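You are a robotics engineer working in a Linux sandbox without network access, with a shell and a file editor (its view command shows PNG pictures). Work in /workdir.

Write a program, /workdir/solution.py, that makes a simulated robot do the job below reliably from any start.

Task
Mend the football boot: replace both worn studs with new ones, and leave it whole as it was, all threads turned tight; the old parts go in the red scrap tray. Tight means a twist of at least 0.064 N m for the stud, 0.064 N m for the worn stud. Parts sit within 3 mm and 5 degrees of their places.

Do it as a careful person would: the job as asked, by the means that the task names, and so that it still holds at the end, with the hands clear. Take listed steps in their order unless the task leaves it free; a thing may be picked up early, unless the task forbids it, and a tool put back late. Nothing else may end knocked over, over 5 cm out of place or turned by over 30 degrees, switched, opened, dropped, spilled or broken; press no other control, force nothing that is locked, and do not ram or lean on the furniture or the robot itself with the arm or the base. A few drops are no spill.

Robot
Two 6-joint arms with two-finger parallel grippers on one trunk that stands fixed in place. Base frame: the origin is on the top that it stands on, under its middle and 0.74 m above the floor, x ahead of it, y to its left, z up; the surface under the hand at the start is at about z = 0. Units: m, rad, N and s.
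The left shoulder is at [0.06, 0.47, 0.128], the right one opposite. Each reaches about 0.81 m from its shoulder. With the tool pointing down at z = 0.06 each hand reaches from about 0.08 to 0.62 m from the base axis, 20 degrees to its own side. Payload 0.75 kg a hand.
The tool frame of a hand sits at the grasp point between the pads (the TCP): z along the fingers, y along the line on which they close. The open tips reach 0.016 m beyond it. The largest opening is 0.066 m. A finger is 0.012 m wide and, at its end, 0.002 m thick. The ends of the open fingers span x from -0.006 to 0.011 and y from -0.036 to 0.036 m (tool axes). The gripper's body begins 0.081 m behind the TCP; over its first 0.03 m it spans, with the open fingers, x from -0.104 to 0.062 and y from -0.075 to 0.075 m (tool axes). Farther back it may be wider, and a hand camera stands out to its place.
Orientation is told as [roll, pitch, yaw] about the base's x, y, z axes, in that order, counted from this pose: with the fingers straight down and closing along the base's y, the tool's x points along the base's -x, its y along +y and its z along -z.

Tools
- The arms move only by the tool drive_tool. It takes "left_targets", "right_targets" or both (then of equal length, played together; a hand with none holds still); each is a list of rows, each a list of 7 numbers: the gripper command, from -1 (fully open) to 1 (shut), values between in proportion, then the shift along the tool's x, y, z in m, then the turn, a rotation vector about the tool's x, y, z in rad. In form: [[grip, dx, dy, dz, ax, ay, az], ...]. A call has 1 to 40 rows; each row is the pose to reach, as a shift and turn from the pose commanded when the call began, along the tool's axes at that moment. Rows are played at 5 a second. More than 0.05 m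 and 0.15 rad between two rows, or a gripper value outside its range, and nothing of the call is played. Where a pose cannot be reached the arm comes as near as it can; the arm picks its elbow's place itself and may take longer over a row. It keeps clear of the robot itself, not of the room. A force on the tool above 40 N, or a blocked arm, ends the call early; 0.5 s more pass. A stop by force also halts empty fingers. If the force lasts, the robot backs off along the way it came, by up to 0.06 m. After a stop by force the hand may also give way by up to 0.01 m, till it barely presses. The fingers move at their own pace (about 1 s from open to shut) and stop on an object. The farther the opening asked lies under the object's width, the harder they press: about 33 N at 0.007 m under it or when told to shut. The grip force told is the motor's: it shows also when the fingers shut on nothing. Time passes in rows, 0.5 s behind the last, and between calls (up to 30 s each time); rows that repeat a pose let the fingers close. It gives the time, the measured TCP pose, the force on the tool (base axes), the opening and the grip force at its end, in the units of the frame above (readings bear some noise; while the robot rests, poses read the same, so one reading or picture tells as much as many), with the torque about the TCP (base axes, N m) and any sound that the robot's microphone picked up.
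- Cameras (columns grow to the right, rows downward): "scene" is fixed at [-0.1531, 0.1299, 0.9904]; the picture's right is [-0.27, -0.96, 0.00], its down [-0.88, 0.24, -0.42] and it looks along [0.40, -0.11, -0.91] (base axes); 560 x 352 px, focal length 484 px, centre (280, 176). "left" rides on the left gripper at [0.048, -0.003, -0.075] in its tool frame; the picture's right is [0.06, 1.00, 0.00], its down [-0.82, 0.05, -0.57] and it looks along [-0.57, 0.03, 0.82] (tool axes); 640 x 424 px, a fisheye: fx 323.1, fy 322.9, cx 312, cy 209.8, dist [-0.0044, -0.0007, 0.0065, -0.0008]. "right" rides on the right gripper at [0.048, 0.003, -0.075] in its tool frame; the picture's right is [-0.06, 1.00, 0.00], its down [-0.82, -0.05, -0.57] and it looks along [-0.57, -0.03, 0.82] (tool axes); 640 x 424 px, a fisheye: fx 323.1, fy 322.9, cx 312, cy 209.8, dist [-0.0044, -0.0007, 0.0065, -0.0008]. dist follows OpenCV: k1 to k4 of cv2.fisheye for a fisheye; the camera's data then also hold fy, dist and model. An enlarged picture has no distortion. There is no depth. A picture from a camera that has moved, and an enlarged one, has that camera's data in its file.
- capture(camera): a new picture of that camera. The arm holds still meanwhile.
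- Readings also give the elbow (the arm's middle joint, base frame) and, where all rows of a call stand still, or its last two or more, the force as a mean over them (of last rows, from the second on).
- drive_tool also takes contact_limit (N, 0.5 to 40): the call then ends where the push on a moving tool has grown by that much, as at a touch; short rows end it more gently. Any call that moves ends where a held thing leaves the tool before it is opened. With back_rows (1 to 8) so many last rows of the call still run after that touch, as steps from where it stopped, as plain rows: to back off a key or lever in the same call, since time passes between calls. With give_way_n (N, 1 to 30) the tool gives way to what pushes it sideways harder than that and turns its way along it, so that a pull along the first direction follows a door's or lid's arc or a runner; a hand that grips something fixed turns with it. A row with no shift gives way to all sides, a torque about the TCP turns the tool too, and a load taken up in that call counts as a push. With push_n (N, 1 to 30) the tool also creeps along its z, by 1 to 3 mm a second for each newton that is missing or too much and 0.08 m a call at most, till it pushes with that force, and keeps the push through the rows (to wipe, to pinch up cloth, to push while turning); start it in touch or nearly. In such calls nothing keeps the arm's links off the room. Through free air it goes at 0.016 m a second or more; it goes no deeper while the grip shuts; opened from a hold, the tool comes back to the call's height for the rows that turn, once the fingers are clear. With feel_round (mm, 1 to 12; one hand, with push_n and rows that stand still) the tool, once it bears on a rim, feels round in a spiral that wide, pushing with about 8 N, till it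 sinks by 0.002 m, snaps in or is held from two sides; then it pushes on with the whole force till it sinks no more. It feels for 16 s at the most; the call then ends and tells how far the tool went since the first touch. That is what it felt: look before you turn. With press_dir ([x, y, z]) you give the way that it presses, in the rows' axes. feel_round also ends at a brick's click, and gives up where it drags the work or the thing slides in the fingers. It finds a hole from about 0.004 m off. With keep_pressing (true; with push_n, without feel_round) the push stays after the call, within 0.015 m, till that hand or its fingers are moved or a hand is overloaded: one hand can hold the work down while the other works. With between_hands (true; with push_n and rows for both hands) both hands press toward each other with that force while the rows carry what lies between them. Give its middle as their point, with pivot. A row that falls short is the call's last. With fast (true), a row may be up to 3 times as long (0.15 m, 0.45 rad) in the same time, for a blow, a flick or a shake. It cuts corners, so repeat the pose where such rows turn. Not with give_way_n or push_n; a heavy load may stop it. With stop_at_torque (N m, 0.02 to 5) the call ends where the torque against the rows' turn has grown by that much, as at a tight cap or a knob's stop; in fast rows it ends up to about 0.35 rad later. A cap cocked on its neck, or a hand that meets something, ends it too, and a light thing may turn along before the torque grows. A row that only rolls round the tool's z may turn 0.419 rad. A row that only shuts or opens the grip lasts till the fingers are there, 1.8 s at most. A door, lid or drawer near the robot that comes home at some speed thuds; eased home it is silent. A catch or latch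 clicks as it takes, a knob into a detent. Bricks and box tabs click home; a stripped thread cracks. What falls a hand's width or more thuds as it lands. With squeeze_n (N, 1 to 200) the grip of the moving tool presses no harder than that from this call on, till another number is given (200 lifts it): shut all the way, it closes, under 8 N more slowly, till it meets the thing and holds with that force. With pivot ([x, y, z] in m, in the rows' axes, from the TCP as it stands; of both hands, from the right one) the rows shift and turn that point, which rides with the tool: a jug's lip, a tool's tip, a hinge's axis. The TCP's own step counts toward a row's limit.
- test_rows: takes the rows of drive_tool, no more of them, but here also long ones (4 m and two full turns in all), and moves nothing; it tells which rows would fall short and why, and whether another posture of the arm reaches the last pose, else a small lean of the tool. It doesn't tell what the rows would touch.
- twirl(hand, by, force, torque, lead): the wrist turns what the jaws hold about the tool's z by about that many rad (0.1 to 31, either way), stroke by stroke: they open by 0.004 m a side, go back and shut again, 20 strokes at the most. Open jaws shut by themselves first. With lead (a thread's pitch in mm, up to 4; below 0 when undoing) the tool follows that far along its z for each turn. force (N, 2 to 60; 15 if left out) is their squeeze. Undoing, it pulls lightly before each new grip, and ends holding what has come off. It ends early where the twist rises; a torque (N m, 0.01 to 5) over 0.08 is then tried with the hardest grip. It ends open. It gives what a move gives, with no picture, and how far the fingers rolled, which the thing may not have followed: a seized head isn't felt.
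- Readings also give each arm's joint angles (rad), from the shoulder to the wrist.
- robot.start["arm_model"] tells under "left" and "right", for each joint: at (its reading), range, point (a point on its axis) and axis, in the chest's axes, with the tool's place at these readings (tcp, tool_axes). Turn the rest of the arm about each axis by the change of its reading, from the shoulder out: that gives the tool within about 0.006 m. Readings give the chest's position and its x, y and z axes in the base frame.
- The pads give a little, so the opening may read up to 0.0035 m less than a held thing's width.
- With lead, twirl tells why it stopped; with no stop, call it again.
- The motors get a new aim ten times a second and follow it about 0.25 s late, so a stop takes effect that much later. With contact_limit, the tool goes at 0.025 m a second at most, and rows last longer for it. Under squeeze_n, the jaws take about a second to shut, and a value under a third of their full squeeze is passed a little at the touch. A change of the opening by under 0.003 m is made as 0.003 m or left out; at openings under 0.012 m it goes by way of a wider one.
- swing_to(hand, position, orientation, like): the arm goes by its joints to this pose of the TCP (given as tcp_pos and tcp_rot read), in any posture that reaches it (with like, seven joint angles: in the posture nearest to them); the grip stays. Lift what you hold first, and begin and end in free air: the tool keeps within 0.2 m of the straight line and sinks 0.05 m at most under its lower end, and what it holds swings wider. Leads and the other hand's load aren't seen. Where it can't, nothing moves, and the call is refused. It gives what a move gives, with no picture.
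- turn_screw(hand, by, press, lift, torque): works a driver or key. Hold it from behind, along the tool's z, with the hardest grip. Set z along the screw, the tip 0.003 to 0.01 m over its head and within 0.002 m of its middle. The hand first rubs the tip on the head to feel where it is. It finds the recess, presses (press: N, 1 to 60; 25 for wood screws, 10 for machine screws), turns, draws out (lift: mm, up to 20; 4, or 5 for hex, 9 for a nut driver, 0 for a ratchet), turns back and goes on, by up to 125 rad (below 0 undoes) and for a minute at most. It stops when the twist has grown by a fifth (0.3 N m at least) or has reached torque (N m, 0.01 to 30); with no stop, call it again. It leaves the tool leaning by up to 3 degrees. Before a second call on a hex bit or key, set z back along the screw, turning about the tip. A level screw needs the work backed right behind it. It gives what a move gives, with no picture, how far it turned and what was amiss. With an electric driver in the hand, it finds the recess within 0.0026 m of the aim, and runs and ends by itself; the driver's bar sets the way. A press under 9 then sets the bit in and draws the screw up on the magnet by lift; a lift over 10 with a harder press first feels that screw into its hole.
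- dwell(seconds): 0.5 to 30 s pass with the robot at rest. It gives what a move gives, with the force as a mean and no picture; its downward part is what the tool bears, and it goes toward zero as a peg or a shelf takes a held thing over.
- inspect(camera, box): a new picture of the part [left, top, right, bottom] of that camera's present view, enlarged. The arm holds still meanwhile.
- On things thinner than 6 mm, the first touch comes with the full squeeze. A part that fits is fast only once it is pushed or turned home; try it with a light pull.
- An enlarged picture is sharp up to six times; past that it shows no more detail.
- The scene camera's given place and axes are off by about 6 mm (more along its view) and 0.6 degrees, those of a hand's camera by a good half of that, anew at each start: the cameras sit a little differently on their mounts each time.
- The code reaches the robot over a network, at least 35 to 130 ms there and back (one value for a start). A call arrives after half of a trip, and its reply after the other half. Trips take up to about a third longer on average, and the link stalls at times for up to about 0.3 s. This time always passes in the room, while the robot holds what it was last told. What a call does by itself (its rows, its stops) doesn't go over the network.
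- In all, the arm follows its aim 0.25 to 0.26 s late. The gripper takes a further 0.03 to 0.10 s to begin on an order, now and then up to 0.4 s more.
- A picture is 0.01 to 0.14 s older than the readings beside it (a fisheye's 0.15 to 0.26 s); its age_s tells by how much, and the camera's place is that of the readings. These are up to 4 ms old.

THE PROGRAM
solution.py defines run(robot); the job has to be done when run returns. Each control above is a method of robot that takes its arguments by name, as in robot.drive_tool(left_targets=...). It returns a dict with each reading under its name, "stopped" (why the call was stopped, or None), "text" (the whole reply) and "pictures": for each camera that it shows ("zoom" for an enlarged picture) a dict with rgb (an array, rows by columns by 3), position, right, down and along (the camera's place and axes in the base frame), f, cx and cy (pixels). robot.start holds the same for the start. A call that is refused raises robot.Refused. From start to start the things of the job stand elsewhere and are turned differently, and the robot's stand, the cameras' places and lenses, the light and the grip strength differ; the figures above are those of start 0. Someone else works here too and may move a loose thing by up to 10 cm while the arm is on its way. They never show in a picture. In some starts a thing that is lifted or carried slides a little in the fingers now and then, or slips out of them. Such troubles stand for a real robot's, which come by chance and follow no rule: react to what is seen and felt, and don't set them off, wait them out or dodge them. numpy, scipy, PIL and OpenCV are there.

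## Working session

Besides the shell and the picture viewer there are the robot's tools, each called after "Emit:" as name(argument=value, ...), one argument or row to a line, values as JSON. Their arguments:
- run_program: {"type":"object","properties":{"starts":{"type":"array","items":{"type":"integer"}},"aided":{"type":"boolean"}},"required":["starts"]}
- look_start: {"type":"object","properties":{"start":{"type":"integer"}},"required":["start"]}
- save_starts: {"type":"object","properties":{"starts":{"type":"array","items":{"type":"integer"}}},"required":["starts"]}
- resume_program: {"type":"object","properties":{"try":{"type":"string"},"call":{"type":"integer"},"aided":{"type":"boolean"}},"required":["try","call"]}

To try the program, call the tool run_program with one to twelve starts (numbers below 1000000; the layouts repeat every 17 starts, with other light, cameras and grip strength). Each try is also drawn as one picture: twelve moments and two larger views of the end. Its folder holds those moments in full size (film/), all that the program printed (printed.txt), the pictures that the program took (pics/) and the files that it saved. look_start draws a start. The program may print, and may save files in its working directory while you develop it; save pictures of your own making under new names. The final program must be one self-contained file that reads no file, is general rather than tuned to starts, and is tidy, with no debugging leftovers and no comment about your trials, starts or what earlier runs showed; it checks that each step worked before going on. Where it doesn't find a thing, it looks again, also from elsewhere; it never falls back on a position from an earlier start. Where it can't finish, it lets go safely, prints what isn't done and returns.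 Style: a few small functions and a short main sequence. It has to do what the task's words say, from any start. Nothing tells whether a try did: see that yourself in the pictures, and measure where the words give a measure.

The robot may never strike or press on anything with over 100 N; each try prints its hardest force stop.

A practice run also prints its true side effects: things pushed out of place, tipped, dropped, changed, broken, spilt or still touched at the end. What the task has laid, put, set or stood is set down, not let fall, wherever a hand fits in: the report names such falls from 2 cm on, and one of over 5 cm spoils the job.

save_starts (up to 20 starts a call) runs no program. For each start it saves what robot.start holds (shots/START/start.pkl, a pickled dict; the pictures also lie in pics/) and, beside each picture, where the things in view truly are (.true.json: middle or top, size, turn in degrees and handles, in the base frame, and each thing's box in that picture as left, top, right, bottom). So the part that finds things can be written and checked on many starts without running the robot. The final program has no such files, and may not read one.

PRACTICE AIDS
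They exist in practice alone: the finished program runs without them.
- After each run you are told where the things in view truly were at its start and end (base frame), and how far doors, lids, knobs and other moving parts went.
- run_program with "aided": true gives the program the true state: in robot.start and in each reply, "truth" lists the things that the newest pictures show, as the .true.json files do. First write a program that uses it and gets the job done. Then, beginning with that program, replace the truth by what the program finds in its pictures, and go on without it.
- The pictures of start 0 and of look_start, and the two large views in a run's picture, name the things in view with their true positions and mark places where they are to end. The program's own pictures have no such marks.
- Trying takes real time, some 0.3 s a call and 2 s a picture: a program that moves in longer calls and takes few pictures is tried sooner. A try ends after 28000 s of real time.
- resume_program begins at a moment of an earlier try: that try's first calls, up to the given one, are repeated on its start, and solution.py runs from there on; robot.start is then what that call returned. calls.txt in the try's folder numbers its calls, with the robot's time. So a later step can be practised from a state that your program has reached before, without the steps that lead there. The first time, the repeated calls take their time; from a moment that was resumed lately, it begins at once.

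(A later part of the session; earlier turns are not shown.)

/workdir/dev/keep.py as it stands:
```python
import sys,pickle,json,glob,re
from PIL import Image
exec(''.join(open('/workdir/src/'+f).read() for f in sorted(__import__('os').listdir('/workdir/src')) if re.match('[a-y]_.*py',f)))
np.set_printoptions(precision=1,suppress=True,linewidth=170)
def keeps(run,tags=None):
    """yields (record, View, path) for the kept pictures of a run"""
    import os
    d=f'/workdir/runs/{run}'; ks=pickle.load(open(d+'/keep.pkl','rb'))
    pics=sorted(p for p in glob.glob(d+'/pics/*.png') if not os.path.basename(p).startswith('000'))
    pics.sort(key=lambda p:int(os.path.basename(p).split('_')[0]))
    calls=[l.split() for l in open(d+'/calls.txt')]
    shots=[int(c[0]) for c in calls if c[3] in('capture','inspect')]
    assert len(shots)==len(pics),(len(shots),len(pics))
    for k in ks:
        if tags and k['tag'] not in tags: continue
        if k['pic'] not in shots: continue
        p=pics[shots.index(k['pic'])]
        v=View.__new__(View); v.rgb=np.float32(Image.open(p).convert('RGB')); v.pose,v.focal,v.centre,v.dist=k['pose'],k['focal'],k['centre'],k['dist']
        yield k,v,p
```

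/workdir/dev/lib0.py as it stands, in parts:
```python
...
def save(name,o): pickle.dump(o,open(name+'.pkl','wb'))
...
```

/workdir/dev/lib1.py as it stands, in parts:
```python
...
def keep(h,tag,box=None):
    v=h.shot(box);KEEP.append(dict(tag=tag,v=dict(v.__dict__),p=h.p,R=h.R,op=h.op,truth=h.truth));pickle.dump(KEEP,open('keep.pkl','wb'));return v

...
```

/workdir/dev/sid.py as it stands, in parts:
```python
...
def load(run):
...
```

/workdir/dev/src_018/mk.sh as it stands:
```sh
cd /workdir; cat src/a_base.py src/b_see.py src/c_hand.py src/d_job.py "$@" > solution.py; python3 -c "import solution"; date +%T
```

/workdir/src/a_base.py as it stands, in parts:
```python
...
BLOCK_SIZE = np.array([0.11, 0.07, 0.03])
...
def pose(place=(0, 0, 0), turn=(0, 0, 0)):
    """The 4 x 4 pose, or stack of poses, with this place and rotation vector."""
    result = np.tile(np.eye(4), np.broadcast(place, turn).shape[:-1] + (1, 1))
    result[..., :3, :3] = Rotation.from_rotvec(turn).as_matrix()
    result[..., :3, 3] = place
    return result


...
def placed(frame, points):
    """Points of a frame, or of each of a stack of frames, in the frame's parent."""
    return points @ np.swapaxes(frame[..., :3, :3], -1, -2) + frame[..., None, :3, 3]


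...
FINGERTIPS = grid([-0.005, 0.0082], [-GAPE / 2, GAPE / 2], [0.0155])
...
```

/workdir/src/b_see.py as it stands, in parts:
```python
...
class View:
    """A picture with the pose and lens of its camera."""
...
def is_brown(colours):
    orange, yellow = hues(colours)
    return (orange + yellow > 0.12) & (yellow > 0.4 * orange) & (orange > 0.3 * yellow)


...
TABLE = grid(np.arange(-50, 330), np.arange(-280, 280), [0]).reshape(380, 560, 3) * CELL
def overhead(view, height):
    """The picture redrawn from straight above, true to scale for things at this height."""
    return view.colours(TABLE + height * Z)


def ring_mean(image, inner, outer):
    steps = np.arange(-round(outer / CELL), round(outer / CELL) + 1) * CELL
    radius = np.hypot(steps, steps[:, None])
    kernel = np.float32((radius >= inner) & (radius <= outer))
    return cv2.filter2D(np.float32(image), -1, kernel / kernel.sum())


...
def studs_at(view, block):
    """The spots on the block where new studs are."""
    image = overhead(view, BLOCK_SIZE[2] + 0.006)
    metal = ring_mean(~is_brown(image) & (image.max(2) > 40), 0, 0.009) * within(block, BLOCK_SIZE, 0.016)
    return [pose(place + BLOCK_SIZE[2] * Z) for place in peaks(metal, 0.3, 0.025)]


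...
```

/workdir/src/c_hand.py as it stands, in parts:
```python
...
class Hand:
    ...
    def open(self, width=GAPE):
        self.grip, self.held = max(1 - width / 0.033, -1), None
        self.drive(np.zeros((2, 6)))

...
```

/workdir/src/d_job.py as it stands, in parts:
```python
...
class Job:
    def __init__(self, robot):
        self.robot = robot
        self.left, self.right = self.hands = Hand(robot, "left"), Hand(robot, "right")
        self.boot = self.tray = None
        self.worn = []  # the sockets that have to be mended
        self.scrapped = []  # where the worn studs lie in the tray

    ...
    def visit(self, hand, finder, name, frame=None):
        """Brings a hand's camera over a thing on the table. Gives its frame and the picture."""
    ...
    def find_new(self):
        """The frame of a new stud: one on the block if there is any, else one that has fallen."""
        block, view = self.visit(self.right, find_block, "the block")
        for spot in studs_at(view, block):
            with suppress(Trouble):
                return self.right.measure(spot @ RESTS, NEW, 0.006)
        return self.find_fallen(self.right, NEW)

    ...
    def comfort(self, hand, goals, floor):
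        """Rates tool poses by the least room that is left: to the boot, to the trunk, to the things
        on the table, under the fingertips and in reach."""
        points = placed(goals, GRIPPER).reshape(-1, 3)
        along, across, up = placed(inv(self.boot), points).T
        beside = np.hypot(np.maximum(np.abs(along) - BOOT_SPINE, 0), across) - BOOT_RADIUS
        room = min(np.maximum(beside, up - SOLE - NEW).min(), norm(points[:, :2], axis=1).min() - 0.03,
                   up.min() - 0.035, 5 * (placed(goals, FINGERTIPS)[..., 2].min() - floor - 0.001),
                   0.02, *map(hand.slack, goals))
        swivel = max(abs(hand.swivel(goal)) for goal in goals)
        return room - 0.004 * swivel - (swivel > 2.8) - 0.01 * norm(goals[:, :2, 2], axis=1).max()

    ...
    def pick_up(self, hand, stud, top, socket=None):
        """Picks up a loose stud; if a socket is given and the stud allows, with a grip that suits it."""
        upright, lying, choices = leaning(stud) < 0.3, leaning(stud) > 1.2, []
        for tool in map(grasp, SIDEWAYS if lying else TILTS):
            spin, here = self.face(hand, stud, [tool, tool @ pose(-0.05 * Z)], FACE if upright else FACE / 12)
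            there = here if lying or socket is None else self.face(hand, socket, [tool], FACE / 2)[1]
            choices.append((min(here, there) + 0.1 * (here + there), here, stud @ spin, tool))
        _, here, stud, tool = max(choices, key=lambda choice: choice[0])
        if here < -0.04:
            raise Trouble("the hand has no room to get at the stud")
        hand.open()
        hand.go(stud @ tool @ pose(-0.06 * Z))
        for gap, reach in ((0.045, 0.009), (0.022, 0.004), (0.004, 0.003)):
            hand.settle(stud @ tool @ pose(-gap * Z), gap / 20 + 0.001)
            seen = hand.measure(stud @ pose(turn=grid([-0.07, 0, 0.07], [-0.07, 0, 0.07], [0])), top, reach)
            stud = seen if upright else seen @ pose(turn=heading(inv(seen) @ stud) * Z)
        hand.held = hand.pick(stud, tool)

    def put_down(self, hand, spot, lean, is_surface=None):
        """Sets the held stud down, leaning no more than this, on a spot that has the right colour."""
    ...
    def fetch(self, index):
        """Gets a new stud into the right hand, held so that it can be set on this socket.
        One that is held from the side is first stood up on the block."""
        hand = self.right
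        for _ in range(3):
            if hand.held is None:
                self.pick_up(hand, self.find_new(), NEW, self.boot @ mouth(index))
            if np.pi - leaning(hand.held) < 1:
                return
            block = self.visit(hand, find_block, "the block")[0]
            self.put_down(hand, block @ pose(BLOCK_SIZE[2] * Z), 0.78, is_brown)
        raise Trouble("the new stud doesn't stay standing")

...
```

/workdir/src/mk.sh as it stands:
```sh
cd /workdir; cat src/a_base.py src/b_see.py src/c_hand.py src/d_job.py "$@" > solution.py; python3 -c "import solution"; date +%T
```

```bash
cd /workdir && cat dev/tsy.py; cat dev/tile.py; for s in 7 11 16; do echo == $s; grep -n "fallen\|TROUBLE\|left the" runs/022_start$s/log.txt | cut -c1-220 | head -30; done
```

```text
exec(open('/workdir/dev/keep.py').read())
def specks(view):
    image = overhead(view, 0.008)
    shade = image.min(2)
    bare = ring_mean((shade > 0.4 * np.percentile(shade[shade > 0], 75)) & ~is_brown(image), 0.014, 0.02) > BARE
    steps = cv2.morphologyEx(np.log(image + 20), cv2.MORPH_GRADIENT, np.ones((2, 2))).max(2) > TH
    big = cv2.morphologyEx(np.log(np.float32(cv2.medianBlur(np.uint8(image), 15)) + 20), cv2.MORPH_GRADIENT, np.ones((3, 3))).max(2) > 0.2
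    edges = cv2.morphologyEx(np.uint8(steps & ~big), cv2.MORPH_CLOSE, np.ones((3, 3)))
    edges = cv2.morphologyEx(edges, cv2.MORPH_OPEN, np.ones((5, 5)))
    out = []
    for box, middle in zip(*cv2.connectedComponentsWithStats(edges)[2:]):
        if 55 < box[4] and max(box[2:4]) < 18:
            j, i = middle.astype(int)
            if bare[i, j] and 0.03 < TABLE[i, j, 0] < WALL_AHEAD: out.append((TABLE[i, j], box[2:]))
    return out
TH=float(sys.argv[1]); BARE=0.6
for r in sorted(glob.glob('/workdir/runs/017_*'))+sorted(glob.glob('/workdir/runs/018_*')):
    for k,v,p in keeps(r.split('/')[-1],['stray','scene','find_block','find_tray','sockets'] if '018' in r else ['stray','scene']):
        T=[k['truth']] if k['tag']=='stray' else [t for t in k.get('truth',[]) if t['name']=='stud' and 'centre' in t and 0<t['centre'][2]<0.03]
        out=[]
        for q,b in specks(v):
            d=min([norm(q[:2]-t['centre'][:2]) for t in T],default=1)
            out.append(str(b)+('*%.0f'%(d*1e3) if d<0.025 else '@%d,%d'%tuple(q[:2]*1e3)))
        if T or out: print(r[-11:],k['tag'],p[-9:-4],len(T),out)
import cv2,numpy as np,sys
out,cols,h=sys.argv[1],int(sys.argv[2]),int(sys.argv[3])
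ims=[cv2.imread(f) for f in sys.argv[4:]]
ims=[cv2.resize(i,(int(i.shape[1]*h/i.shape[0]),h),interpolation=cv2.INTER_AREA) for i in ims]
for i,f in zip(ims,sys.argv[4:]): cv2.putText(i,f.split('/')[-1][:-4],(3,14),0,0.5,(0,255,255),1)
rows=[np.hstack(ims[k:k+cols]) for k in range(0,len(ims),cols)]
w=max(r.shape[1] for r in rows)
cv2.imwrite(out,np.vstack([np.pad(r,((0,0),(0,w-r.shape[1]),(0,0))) for r in rows]))
== 7
48:[164 #119]    fallen [] [('s', ([ 380., -341.,    8.]), -86.0, 105), ('s', ([ 228., -355.,    8.]), 85.0, 105)]
49:[168 #122]    fallen [] [('s', ([ 380., -341.,    8.]), -86.0, 105), ('s', ([ 228., -355.,    8.]), 85.0, 105)]
50:[173 #126]    fallen [([ 376., -332.])] [('s', ([ 380., -341.,    8.]), -86.0, 105), ('s', ([ 228., -355.,    8.]), 85.0, 105)]
51:[182 #131]    fallen [([ 236., -344.]), ([ 386., -332.])] [('s', ([ 380., -341.,    8.]), -86.0, 105), ('s', ([ 228., -355.,    8.]), 85.0, 105)]
60:[221 #158] ?? TROUBLE ('the right hand met something',) f[198  79  74]-48/0 s[ 380 -341    8]-86/105 s[281  18 154]-48/0 s[167  71 154]-48/0 s[ 228 -355    8]85/105 s[136 110 154]-48/0 s[176 146 154]-48/0 w[250 -10 15
66:[241 #174]    fallen [] [('s', ([ 380., -341.,    8.]), -86.0, 105), ('s', ([ 228., -355.,    8.]), 85.0, 105)]
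67:[245 #177]    fallen [] [('s', ([ 380., -341.,    8.]), -86.0, 105), ('s', ([ 228., -355.,    8.]), 85.0, 105)]
68:[250 #181]    fallen [([ 366., -330.])] [('s', ([ 380., -341.,    8.]), -86.0, 105), ('s', ([ 228., -355.,    8.]), 85.0, 105)]
69:[259 #186]    fallen [([ 226., -344.]), ([ 380., -334.])] [('s', ([ 380., -341.,    8.]), -86.0, 105), ('s', ([ 228., -355.,    8.]), 85.0, 105)]
78:[305 #220] ?? TROUBLE ('the right hand met something',) f[198  79  74]-48/0 s[ 380 -341    8]-86/105 s[281  18 154]-48/0 s[167  71 154]-48/0 s[ 228 -355    8]85/105 s[136 110 154]-48/0 s[176 146 154]-48/0 w[250 -10 15
84:[324 #236]    fallen [] [('s', ([ 380., -341.,    8.]), -86.0, 105), ('s', ([ 228., -355.,    8.]), 85.0, 105)]
85:[328 #239]    fallen [] [('s', ([ 380., -341.,    8.]), -86.0, 105), ('s', ([ 228., -355.,    8.]), 85.0, 105)]
86:[334 #243]    fallen [([ 364., -332.])] [('s', ([ 380., -341.,    8.]), -86.0, 105), ('s', ([ 228., -355.,    8.]), 85.0, 105)]
87:[342 #248]    fallen [([ 226., -342.]), ([ 380., -332.])] [('s', ([ 380., -341.,    8.]), -86.0, 105), ('s', ([ 228., -355.,    8.]), 85.0, 105)]
96:[381 #274] ?? TROUBLE ('the right hand met something',) f[198  79  74]-48/0 s[ 380 -341    8]-86/105 s[281  18 154]-48/0 s[167  71 154]-48/0 s[ 228 -355    8]85/105 s[136 110 154]-48/0 s[176 146 154]-48/0 w[250 -10 15
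102:[400 #290]    fallen [] [('s', ([ 380., -341.,    8.]), -86.0, 105), ('s', ([ 228., -355.,    8.]), 85.0, 105)]
103:[403 #293]    fallen [] [('s', ([ 380., -341.,    8.]), -86.0, 105), ('s', ([ 228., -355.,    8.]), 85.0, 105)]
104:[409 #297]    fallen [([ 366., -330.])] [('s', ([ 380., -341.,    8.]), -86.0, 105), ('s', ([ 228., -355.,    8.]), 85.0, 105)]
105:[417 #302]    fallen [([ 226., -344.]), ([ 378., -334.])] [('s', ([ 380., -341.,    8.]), -86.0, 105), ('s', ([ 228., -355.,    8.]), 85.0, 105)]
114:[453 #329] ?? TROUBLE ('the right hand met something',) f[198  79  74]-48/0 s[ 380 -341    8]-86/105 s[281  18 154]-48/0 s[167  71 154]-48/0 s[ 228 -355    8]85/105 s[136 110 154]-48/0 s[176 146 154]-48/0 w[250 -10 1
120:[472 #345]    fallen [] [('s', ([ 380., -341.,    8.]), -86.0, 105), ('s', ([ 228., -355.,    8.]), 85.0, 105)]
121:[476 #348]    fallen [] [('s', ([ 380., -341.,    8.]), -86.0, 105), ('s', ([ 228., -355.,    8.]), 85.0, 105)]
122:[482 #352]    fallen [([ 366., -332.])] [('s', ([ 380., -341.,    8.]), -86.0, 105), ('s', ([ 228., -355.,    8.]), 85.0, 105)]
123:[490 #357]    fallen [([ 226., -344.]), ([ 378., -334.])] [('s', ([ 380., -341.,    8.]), -86.0, 105), ('s', ([ 228., -355.,    8.]), 85.0, 105)]
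132:[534 #389] ?? TROUBLE ('the right hand met something',) f[198  79  74]-48/0 s[ 380 -341    8]-86/105 s[281  18 154]-48/0 s[167  71 154]-48/0 s[ 228 -355    8]85/105 s[136 110 154]-48/0 s[176 146 154]-48/0 w[250 -10 1
== 11
48:[173 #112]    fallen [([ 354., -328.])] [('s', ([ 124., -374.,    8.]), 40.0, 105), ('s', ([ 358., -329.,   12.]), -178.0, 0)]
49:[179 #116]    fallen [([ 358., -330.])] [('s', ([ 124., -374.,    8.]), 40.0, 105), ('s', ([ 358., -329.,   12.]), -178.0, 0)]
69:[247 #158]    fallen [([ 304., -416.])] [('s', ([ 124., -374.,    8.]), 40.0, 105), ('s', ([ 309., -421.,    8.]), 59.0, 105)]
70:[253 #162]    fallen [([ 308., -422.])] [('s', ([ 124., -374.,    8.]), 40.0, 105), ('s', ([ 309., -421.,    8.]), 59.0, 105)]
104:[379 #241]    !! drive_tool stopped in row 11 (right hand): the held thing left the tool; the commanded pose is now th ['heard: thud', 'stopped in row 11 (right hand): the held thing left the tool; the commanded pose
105:[379 #241] ?? TROUBLE ('the right hand was stopped on its way',) f[236 -15  74]-90/0 s[ 124 -374    8]40/105 s[ 258 -116  154]-90/0 s[208   0 154]-90/0 s[ 133 -591   11]-42/86 s[209  50 154]-90/0 s[263  50 154]-90/0 
112:[396 #254]    fallen [] [('s', ([ 124., -374.,    8.]), 40.0, 105), ('s', ([ 123., -980., -732.]), 95.0, 105)]
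113:[400 #257]    fallen [] [('s', ([ 124., -374.,    8.]), 40.0, 105), ('s', ([ 123., -980., -732.]), 95.0, 105)]
114:[406 #261]    fallen [] [('s', ([ 124., -374.,    8.]), 40.0, 105), ('s', ([ 123., -980., -732.]), 95.0, 105)]
115:[413 #265]    fallen [] [('s', ([ 124., -374.,    8.]), 40.0, 105), ('s', ([ 123., -980., -732.]), 95.0, 105)]
116:[422 #269]    fallen [] [('s', ([ 124., -374.,    8.]), 40.0, 105), ('s', ([ 123., -980., -732.]), 95.0, 105)]
117:[428 #273]    fallen [] [('s', ([ 124., -374.,    8.]), 40.0, 105), ('s', ([ 123., -980., -732.]), 95.0, 105)]
118:[434 #277]    fallen [] [('s', ([ 124., -374.,    8.]), 40.0, 105), ('s', ([ 123., -980., -732.]), 95.0, 105)]
119:[442 #283]    fallen [] [('s', ([ 124., -374.,    8.]), 40.0, 105), ('s', ([ 123., -980., -732.]), 95.0, 105)]
120:[450 #288]    fallen [] [('s', ([ 124., -374.,    8.]), 40.0, 105), ('s', ([ 123., -980., -732.]), 95.0, 105)]
121:[453 #289] ?? TROUBLE ("the fallen stud can't be seen",) f[236 -15  74]-90/0 s[ 124 -374    8]40/105 s[ 258 -116  154]-90/0 s[208   0 154]-90/0 s[ 123 -980 -732]95/105 s[209  50 154]-90/0 s[263  50 154]-90/0 w[ 216 -
126:[467 #301]    fallen [] [('s', ([ 124., -374.,    8.]), 40.0, 105), ('s', ([ 123., -980., -732.]), 95.0, 105)]
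127:[471 #304]    fallen [] [('s', ([ 124., -374.,    8.]), 40.0, 105), ('s', ([ 123., -980., -732.]), 95.0, 105)]
128:[477 #308]    fallen [] [('s', ([ 124., -374.,    8.]), 40.0, 105), ('s', ([ 123., -980., -732.]), 95.0, 105)]
129:[484 #312]    fallen [] [('s', ([ 124., -374.,    8.]), 40.0, 105), ('s', ([ 123., -980., -732.]), 95.0, 105)]
130:[492 #316]    fallen [] [('s', ([ 124., -374.,    8.]), 40.0, 105), ('s', ([ 123., -980., -732.]), 95.0, 105)]
131:[499 #320]    fallen [] [('s', ([ 124., -374.,    8.]), 40.0, 105), ('s', ([ 123., -980., -732.]), 95.0, 105)]
132:[505 #324]    fallen [] [('s', ([ 124., -374.,    8.]), 40.0, 105), ('s', ([ 123., -980., -732.]), 95.0, 105)]
133:[513 #330]    fallen [] [('s', ([ 124., -374.,    8.]), 40.0, 105), ('s', ([ 123., -980., -732.]), 95.0, 105)]
134:[521 #335]    fallen [] [('s', ([ 124., -374.,    8.]), 40.0, 105), ('s', ([ 123., -980., -732.]), 95.0, 105)]
135:[524 #336] ?? TROUBLE ("the fallen stud can't be seen",) f[236 -15  74]-90/0 s[ 124 -374    8]40/105 s[ 258 -116  154]-90/0 s[208   0 154]-90/0 s[ 123 -980 -732]95/105 s[209  50 154]-90/0 s[263  50 154]-90/0 w[ 216 -
140:[538 #348]    fallen [] [('s', ([ 124., -374.,    8.]), 40.0, 105), ('s', ([ 123., -980., -732.]), 95.0, 105)]
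141:[542 #351]    fallen [] [('s', ([ 124., -374.,    8.]), 40.0, 105), ('s', ([ 123., -980., -732.]), 95.0, 105)]
142:[548 #355]    fallen [] [('s', ([ 124., -374.,    8.]), 40.0, 105), ('s', ([ 123., -980., -732.]), 95.0, 105)]
143:[555 #359]    fallen [] [('s', ([ 124., -374.,    8.]), 40.0, 105), ('s', ([ 123., -980., -732.]), 95.0, 105)]
== 16
52:[179 #117]    fallen [([ 204., -192.])] [('s', ([ 187., -195.,    8.]), 111.0, 105), ('s', ([ 150., -370.,   -7.]), -16.0, 1)]
53:[185 #121]    fallen [([ 182., -192.])] [('s', ([ 187., -195.,    8.]), 111.0, 105), ('s', ([ 156., -375.,   -7.]), -16.0, 1)]
64:[222 #143]    !! drive_tool stopped in row 4 (right hand): the held thing left the tool; the commanded pose is now the ['heard: thud', 'stopped in row 4 (right hand): the held thing left the tool; the commanded pose i
65:[222 #143] ?? TROUBLE ('the right hand was stopped on its way',) f[371  52  74]-65/0 s[ 247 -509   20]-19/124 s[432 -31 154]-65/0 s[339  54 154]-65/0 s[ 192 -402   -7]-14/1 s[320 100 154]-65/0 s[369 123 154]-65/0 w[39
71:[238 #156]    fallen [([ 232., -484.])] [('s', ([ 213., -493.,    8.]), -89.0, 105), ('s', ([ 209., -414.,   -7.]), -14.0, 1)]
72:[244 #160]    fallen [([ 220., -466.])] [('s', ([ 213., -493.,    8.]), -89.0, 105), ('s', ([ 215., -419.,   -7.]), -14.0, 1)]
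84:[284 #188]    !! drive_tool stopped in row 6 (right hand): the held thing left the tool; the commanded pose is now the ['heard: thud', 'stopped in row 6 (right hand): the held thing left the tool; the commanded pose i
85:[284 #188] ?? TROUBLE ('the right hand was stopped on its way',) f[371  52  74]-65/0 s[ 545 -331   11]-20/94 s[432 -31 154]-65/0 s[339  54 154]-65/0 s[ 205 -475   -7]-19/1 s[320 100 154]-65/0 s[369 123 154]-65/0 w[394
91:[300 #201]    fallen [([ 564., -322.])] [('s', ([ 548., -328.,    8.]), -20.0, 105), ('s', ([ 195., -496.,   -7.]), -21.0, 1)]
92:[303 #204]    fallen [] [('s', ([ 548., -328.,    8.]), -20.0, 105), ('s', ([ 192., -501.,   -7.]), -21.0, 1)]
93:[309 #208]    fallen [] [('s', ([ 548., -328.,    8.]), -20.0, 105), ('s', ([ 188., -509.,   -7.]), -22.0, 1)]
94:[317 #212]    fallen [] [('s', ([ 548., -328.,    8.]), -20.0, 105), ('s', ([ 183., -519.,   -7.]), -23.0, 1)]
95:[325 #216]    fallen [] [('s', ([ 548., -328.,    8.]), -20.0, 105), ('s', ([ 177., -529.,   -7.]), -24.0, 1)]
96:[332 #220]    fallen [] [('s', ([ 548., -328.,    8.]), -20.0, 105), ('s', ([ 172., -538.,   -7.]), -25.0, 1)]
97:[337 #224]    fallen [] [('s', ([ 548., -328.,    8.]), -20.0, 105), ('s', ([ 168., -545.,   -7.]), -26.0, 1)]
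98:[345 #230]    fallen [] [('s', ([ 548., -328.,    8.]), -20.0, 105), ('s', ([ 163., -542.,   -7.]), -31.0, 1)]
99:[353 #235]    fallen [] [('s', ([ 548., -328.,    8.]), -20.0, 105), ('s', ([ 161., -545.,   -7.]), -32.0, 1)]
100:[356 #236] ?? TROUBLE ("the fallen stud can't be seen",) f[371  52  74]-65/0 s[ 548 -328    8]-20/105 s[432 -31 154]-65/0 s[339  54 154]-65/0 s[ 162 -542   -7]-33/1 s[320 100 154]-65/0 s[369 123 154]-65/0 w[394 -48 1
105:[370 #248]    fallen [([ 564., -324.])] [('s', ([ 548., -328.,    8.]), -20.0, 105)]
106:[373 #251]    fallen [] [('s', ([ 548., -328.,    8.]), -20.0, 105)]
107:[379 #255]    fallen [] [('s', ([ 548., -328.,    8.]), -20.0, 105), ('s', ([ 166., -545.,   -7.]), -31.0, 4)]
108:[386 #259]    fallen [] [('s', ([ 548., -328.,    8.]), -20.0, 105), ('s', ([ 163., -545.,   -7.]), -39.0, 1)]
109:[395 #263]    fallen [] [('s', ([ 548., -328.,    8.]), -20.0, 105), ('s', ([ 161., -545.,   -7.]), -42.0, 2)]
110:[402 #267]    fallen [] [('s', ([ 548., -328.,    8.]), -20.0, 105), ('s', ([ 162., -544.,   -7.]), -31.0, 3)]
111:[407 #271]    fallen [([ 532., -308.])] [('s', ([ 548., -328.,    8.]), -20.0, 105), ('s', ([ 161., -545.,   -7.]), -29.0, 2)]
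112:[415 #277]    fallen [] [('s', ([ 548., -328.,    8.]), -20.0, 105), ('s', ([ 163., -542.,   -7.]), -33.0, 1)]
113:[423 #282]    fallen [] [('s', ([ 548., -328.,    8.]), -20.0, 105), ('s', ([ 165., -544.,   -7.]), -33.0, 5)]
114:[426 #283] ?? TROUBLE ("the fallen stud can't be seen",) f[371  52  74]-65/0 s[ 548 -328    8]-20/105 s[432 -31 154]-65/0 s[339  54 154]-65/0 s[ 160 -542   -7]-35/4 s[320 100 154]-65/0 s[369 123 154]-65/0 w[394 -48 1
119:[440 #295]    fallen [([ 564., -324.])] [('s', ([ 548., -328.,    8.]), -20.0, 105)]
120:[443 #298]    fallen [] [('s', ([ 548., -328.,    8.]), -20.0, 105)]
```

```bash
cd /workdir && cat > dev/tsz.py <<'E'
exec(open('/workdir/dev/keep.py').read())
def parts(view):
    image = overhead(view, 0.008)
    edges = cv2.morphologyEx(np.log(image + 20), cv2.MORPH_GRADIENT, np.ones((2, 2))).max(2) > 0.15
    patches = cv2.morphologyEx(np.uint8(edges), cv2.MORPH_CLOSE, np.ones((3, 3)))
    shade, brown = image.min(2), is_brown(image)
    bare = ring_mean((shade > 0.4 * np.percentile(shade[shade > 0], 75)) & ~brown, 0.015, 0.021)
    return image,patches,bare
ims=[]
for run,idx in (('022_start7',(0,1,3)),('022_start11',(0,5,10))):
    ks=list(keeps(run,['fallen']))
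    for i in idx:
        k,v,p=ks[i]; image,patches,bare=parts(v)
        a=np.uint8(image)[::-1,::-1][60:330,280:]; b=(np.dstack([patches*255,patches*255,np.uint8(np.clip(bare,0,1)*200)]))[::-1,::-1][60:330,280:]
        ims.append(np.vstack([a,b]))
Image.fromarray(np.hstack(ims)).save('/workdir/dev/t.png')
E
python3 dev/tsz.py
```

```text
(no output)
```

View /workdir/dev/t.png

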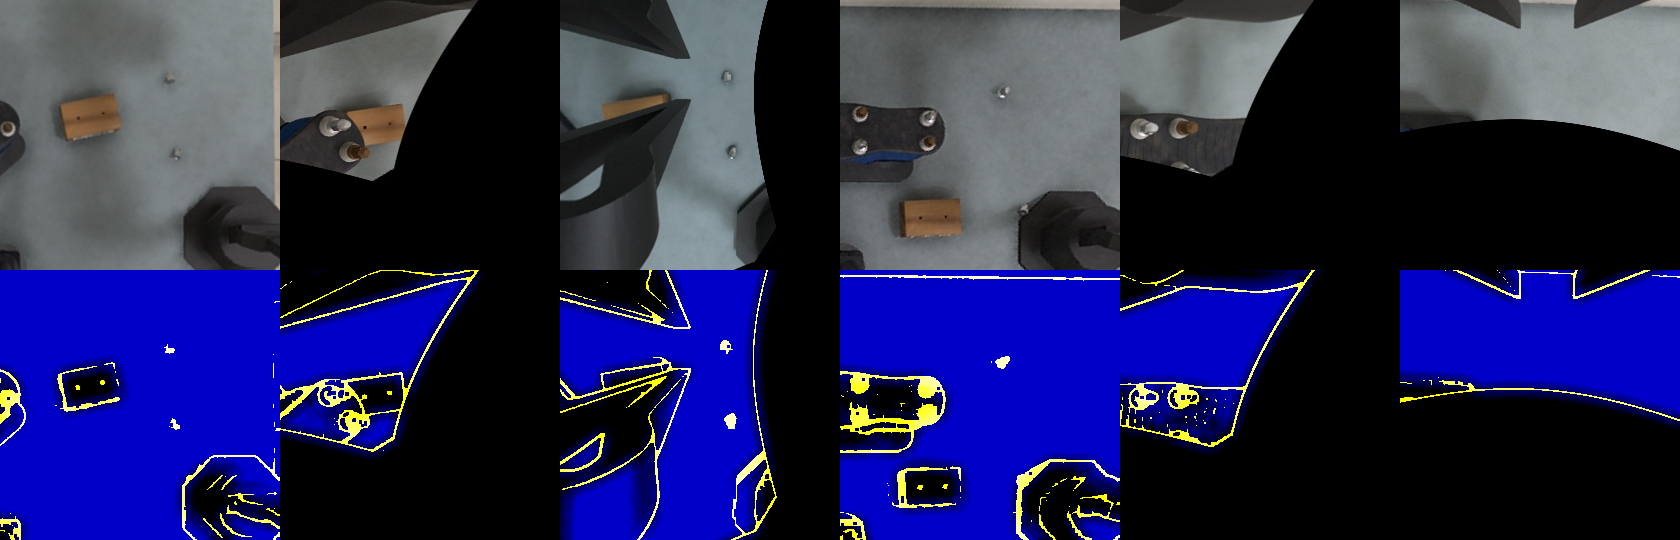

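```bash
cd /workdir && cat > dev/tsz.py <<'E'
exec(open('/workdir/dev/keep.py').read())
def cands(view):
    image = overhead(view, 0.008)
    edges = cv2.morphologyEx(np.log(image + 20), cv2.MORPH_GRADIENT, np.ones((2, 2))).max(2) > 0.15
    patches = cv2.morphologyEx(np.uint8(edges), cv2.MORPH_CLOSE, np.ones((3, 3)))
    shade, brown = image.min(2), is_brown(image)
    bare = ring_mean((shade > 0.4 * np.percentile(shade[shade > 0], 75)) & ~brown, 0.015, 0.021) > 0.8
    sizes, middles = cv2.connectedComponentsWithStats(patches)[2:]
    return [(int(area),int(w),int(l),*(TABLE[i,j,:2]*1e3).astype(int).tolist()) for (*_, w, l, area), (j, i) in zip(sizes, middles.astype(int)) if 25<area and max(w,l)<20 and bare[i,j]]
for r in sorted(glob.glob('/workdir/runs/022_*')):
    print(r[-11:])
    for k,v,p in list(keeps(r.split('/')[-1],['fallen','find_boot','find_tray']))[:14]:
        c=cands(v)
        if c: print('  ',p.split('/')[-1][:-4],c[:6])
import glob
for p in sorted(glob.glob('/workdir/shots/*/start.pkl')):
    s=pickle.load(open(p,'rb')); print(p.split('/')[-2],[cands(View(s['pictures'][c])) for c in ('scene','left','right')])
E
python3 dev/tsz.py 2>&1 | cut -c1-200
```

```text
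022_start11
   134_scene [(126, 15, 13, 354, -328)]
   138_right [(83, 13, 14, 358, -330)]
   184_scene [(84, 17, 13, 304, -416)]
   188_right [(116, 12, 15, 308, -422)]
022_start16
   017_scene [(40, 8, 16, 376, -552)]
   139_scene [(30, 18, 5, 68, 0), (31, 18, 4, 76, 40), (48, 9, 7, 168, -364), (100, 12, 12, 204, -192), (43, 8, 16, 378, -552)]
   143_right [(103, 11, 13, 182, -192)]
   181_scene [(106, 15, 16, 232, -484), (56, 9, 8, 226, -408), (35, 8, 16, 376, -552)]
   185_right [(120, 12, 15, 220, -466)]
   229_scene [(35, 19, 6, 68, -2), (32, 18, 4, 76, 40), (54, 9, 8, 212, -490), (121, 16, 13, 564, -322)]
   232_left [(42, 13, 6, 436, 60)]
   241_left [(27, 19, 2, 504, 530)]
/022_start2
   017_scene [(40, 18, 3, 86, -544)]
   108_right [(144, 17, 13, 388, -284)]
   129_scene [(117, 14, 13, 236, -344), (95, 15, 13, 388, -290)]
   133_right [(125, 13, 12, 246, -354), (30, 18, 3, 334, 394), (99, 12, 13, 400, -298)]
   216_right [(126, 16, 12, 390, -288)]
   235_scene [(30, 4, 16, -8, -44), (36, 7, 7, 256, -428), (100, 15, 13, 388, -290)]
   239_right [(118, 13, 13, 402, -296)]
/022_start5
/022_start6
   021_left [(44, 6, 10, 290, -556)]
   130_scene [(132, 14, 13, 176, -366)]
   134_right [(106, 12, 12, 186, -368), (55, 12, 11, 334, -346)]
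   233_scene [(123, 14, 13, 282, -452)]
   236_right [(105, 12, 12, 282, -454)]
/022_start7
   142_scene [(59, 10, 12, 228, -352), (53, 11, 10, 378, -340)]
   150_right [(80, 14, 13, 376, -332)]
   155_right [(144, 13, 16, 236, -344), (97, 13, 14, 386, -332)]
   203_scene [(56, 10, 12, 228, -352), (52, 11, 10, 378, -340)]
   210_right [(106, 14, 13, 366, -330)]
   216_right [(154, 12, 17, 226, -344), (102, 12, 14, 380, -334)]
   269_scene [(61, 11, 12, 228, -352), (53, 11, 10, 378, -340)]
0 [[(28, 6, 10, 538, -524)], [], []]
1 [[], [], []]
10 [[(54, 7, 15, 368, -260)], [], []]
11 [[], [], []]
12 [[], [], []]
13 [[(85, 18, 10, -94, -234), (36, 9, 14, 546, -408)], [], []]
14 [[(29, 11, 7, 64, 16)], [], []]
15 [[], [], []]
16 [[], [], []]
2 [[], [], []]
3 [[(60, 10, 16, 320, -354), (62, 13, 15, 388, -236)], [(28, 7, 12, 276, -20)], [(35, 18, 4, 632, -264)]]
4 [[], [], []]
5 [[], [], []]
6 [[], [], []]
7 [[], [], []]
8 [[], [], []]
9 [[], [], []]
```

```bash
cd /workdir && sed -n 51,62p runs/022_start7/log.txt | cut -c1-260; cat dev/pl.py | head -30
```

```text
[182 #131]    fallen [([ 236., -344.]), ([ 386., -332.])] [('s', ([ 380., -341.,    8.]), -86.0, 105), ('s', ([ 228., -355.,    8.]), 85.0, 105)]
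[183 #133]    loose [ 376.7 -336.8   11. ] ax[55.6  3.1] yaw9.9 lean104 q0.77 moved[-3.  -4.4  0.9] [('s', ([ 380., -341.,    8.]), -86.0, 105)]
[200 #140]    settle 3 its err [0.5 0.  0.3] [-5.6 12.1 -0.3] F[1.1, 1.0, -1.2] slack-20.7 tilt25
[201 #142]    loose [ 371.8 -339.     8.5] ax[55.6  2.3] yaw9.0 lean104 q0.80 moved[-4.9 -2.3 -2.4] [('s', ([ 380., -341.,    8.]), -86.0, 105)]
[206 #144]    settle 2 its err [0.2 0.8 0. ] [-2.3  6.3  0.1] F[-2.4, -1.7, -0.1] slack-11.6 tilt25
[207 #146]    loose [ 372.  -339.6    8.8] ax[55.6  2.2] yaw9.0 lean104 q0.84 moved[ 0.2 -0.6  0.3] [('s', ([ 380., -341.,    8.]), -86.0, 105)]
[212 #150]    settle 4 its err [ 0.3 -0.7 -0. ] [-1.9  4.8 -0.3] F[3.9, 5.1, 7.5] slack-8.1 tilt25
[214 #152]    loose [ 372.  -340.3    8.9] ax[55.7  2.2] yaw8.9 lean104 q0.89 moved[-0.  -0.7  0.2] [('s', ([ 380., -341.,    8.]), -86.0, 105)]
[221 #158]    !! drive_tool stopped in row 3 (right hand): the force on the tool passed its limit at 44 N (the reading []
[221 #158] ?? TROUBLE ('the right hand met something',) f[198  79  74]-48/0 s[ 380 -341    8]-86/105 s[281  18 154]-48/0 s[167  71 154]-48/0 s[ 228 -355    8]85/105 s[136 110 154]-48/0 s[176 146 154]-48/0 w[250 -10 152]-48/0 w[209 109 152]-48/0 s[ 301 -177   1
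[229 #164]    withdrew [ 0.1  0.2 28.8]
[229 #164] == begin fetch
import cv2,numpy as np
COL=[(200,60,0),(0,0,220),(0,150,0),(150,0,150),(0,140,200),(0,0,0)]
def panel(series,title='',w=620,h=200,xy=False):
    im=np.full((h,w,3),255,np.uint8)
    S=[(np.asarray(s[0]),np.asarray(s[1])) if xy else (np.arange(len(s)),np.asarray(s)) for s in series]
    x0,x1=min(s[0].min() for s in S),max(s[0].max() for s in S); y0,y1=min(s[1].min() for s in S),max(s[1].max() for s in S)+1e-9
    f=lambda x,y:np.int32(np.stack([(x-x0)/(x1-x0+1e-9)*(w-50)+45,(y1-y)/(y1-y0)*(h-30)+20],-1))
    st=10**np.floor(np.log10(y1-y0)); st=st/2 if (y1-y0)/st<3 else st
    for y in np.arange(np.ceil(y0/st)*st,y1,st):
        p=f(np.array(x0),np.array(y)); cv2.line(im,(45,int(p[1])),(w,int(p[1])),(220,220,220)); cv2.putText(im,'%g'%round(y,6),(0,int(p[1])+4),0,0.35,(0,0,0))
    for (x,y),c in zip(S,COL*5):
        p=f(x,y)
        if not xy: cv2.polylines(im,[p],False,c,1,cv2.LINE_AA)
        for q in p: cv2.circle(im,tuple(map(int,q)),2,c,-1)
    cv2.putText(im,title+(' x %.3g..%.3g'%(x0,x1) if xy else ''),(50,12),0,0.45,(0,0,0)); return im
def sheet(ps,cols,path='/workdir/dev/t.png'):
    ps=ps+[np.full_like(ps[0],255)]*(-len(ps)%cols)
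    cv2.imwrite(path,np.vstack([np.hstack(ps[i:i+cols]) for i in range(0,len(ps),cols)]))
```

```bash
cd /workdir && python3 - <<'E'
import re
p='src/d_job.py'; s=open(p).read()
s=s.replace("5 * (placed(goals, FINGERTIPS)","20 * (placed(goals, FINGERTIPS)")
s=s.replace("((0.045, 0.009), (0.022, 0.004), (0.004, 0.003))","((0.045, 0.011), (0.022, 0.004), (0.004, 0.003))")
s=s.replace("self.boot = self.tray = None","self.boot = self.tray = self.block = None")
s=s.replace("""        block, view = self.visit(self.right, find_block, "the block")
        for spot in studs_at(view, block):""","""        self.block, view = self.visit(self.right, find_block, "the block")
        for spot in studs_at(view, self.block):""")
s=s.replace("""            block = self.visit(hand, find_block, "the block")[0]
            self.put_down(hand, block @ pose(BLOCK_SIZE[2] * Z), 0.78, is_brown)""","""            self.block = self.visit(hand, find_block, "the block", self.block)[0]
            self.put_down(hand, self.block @ pose(BLOCK_SIZE[2] * Z), 0.78, is_brown)""")
open(p,'w').write(s)
E
sh src/mk.sh src/z_dbg.py
```

```text
12:57:55
```

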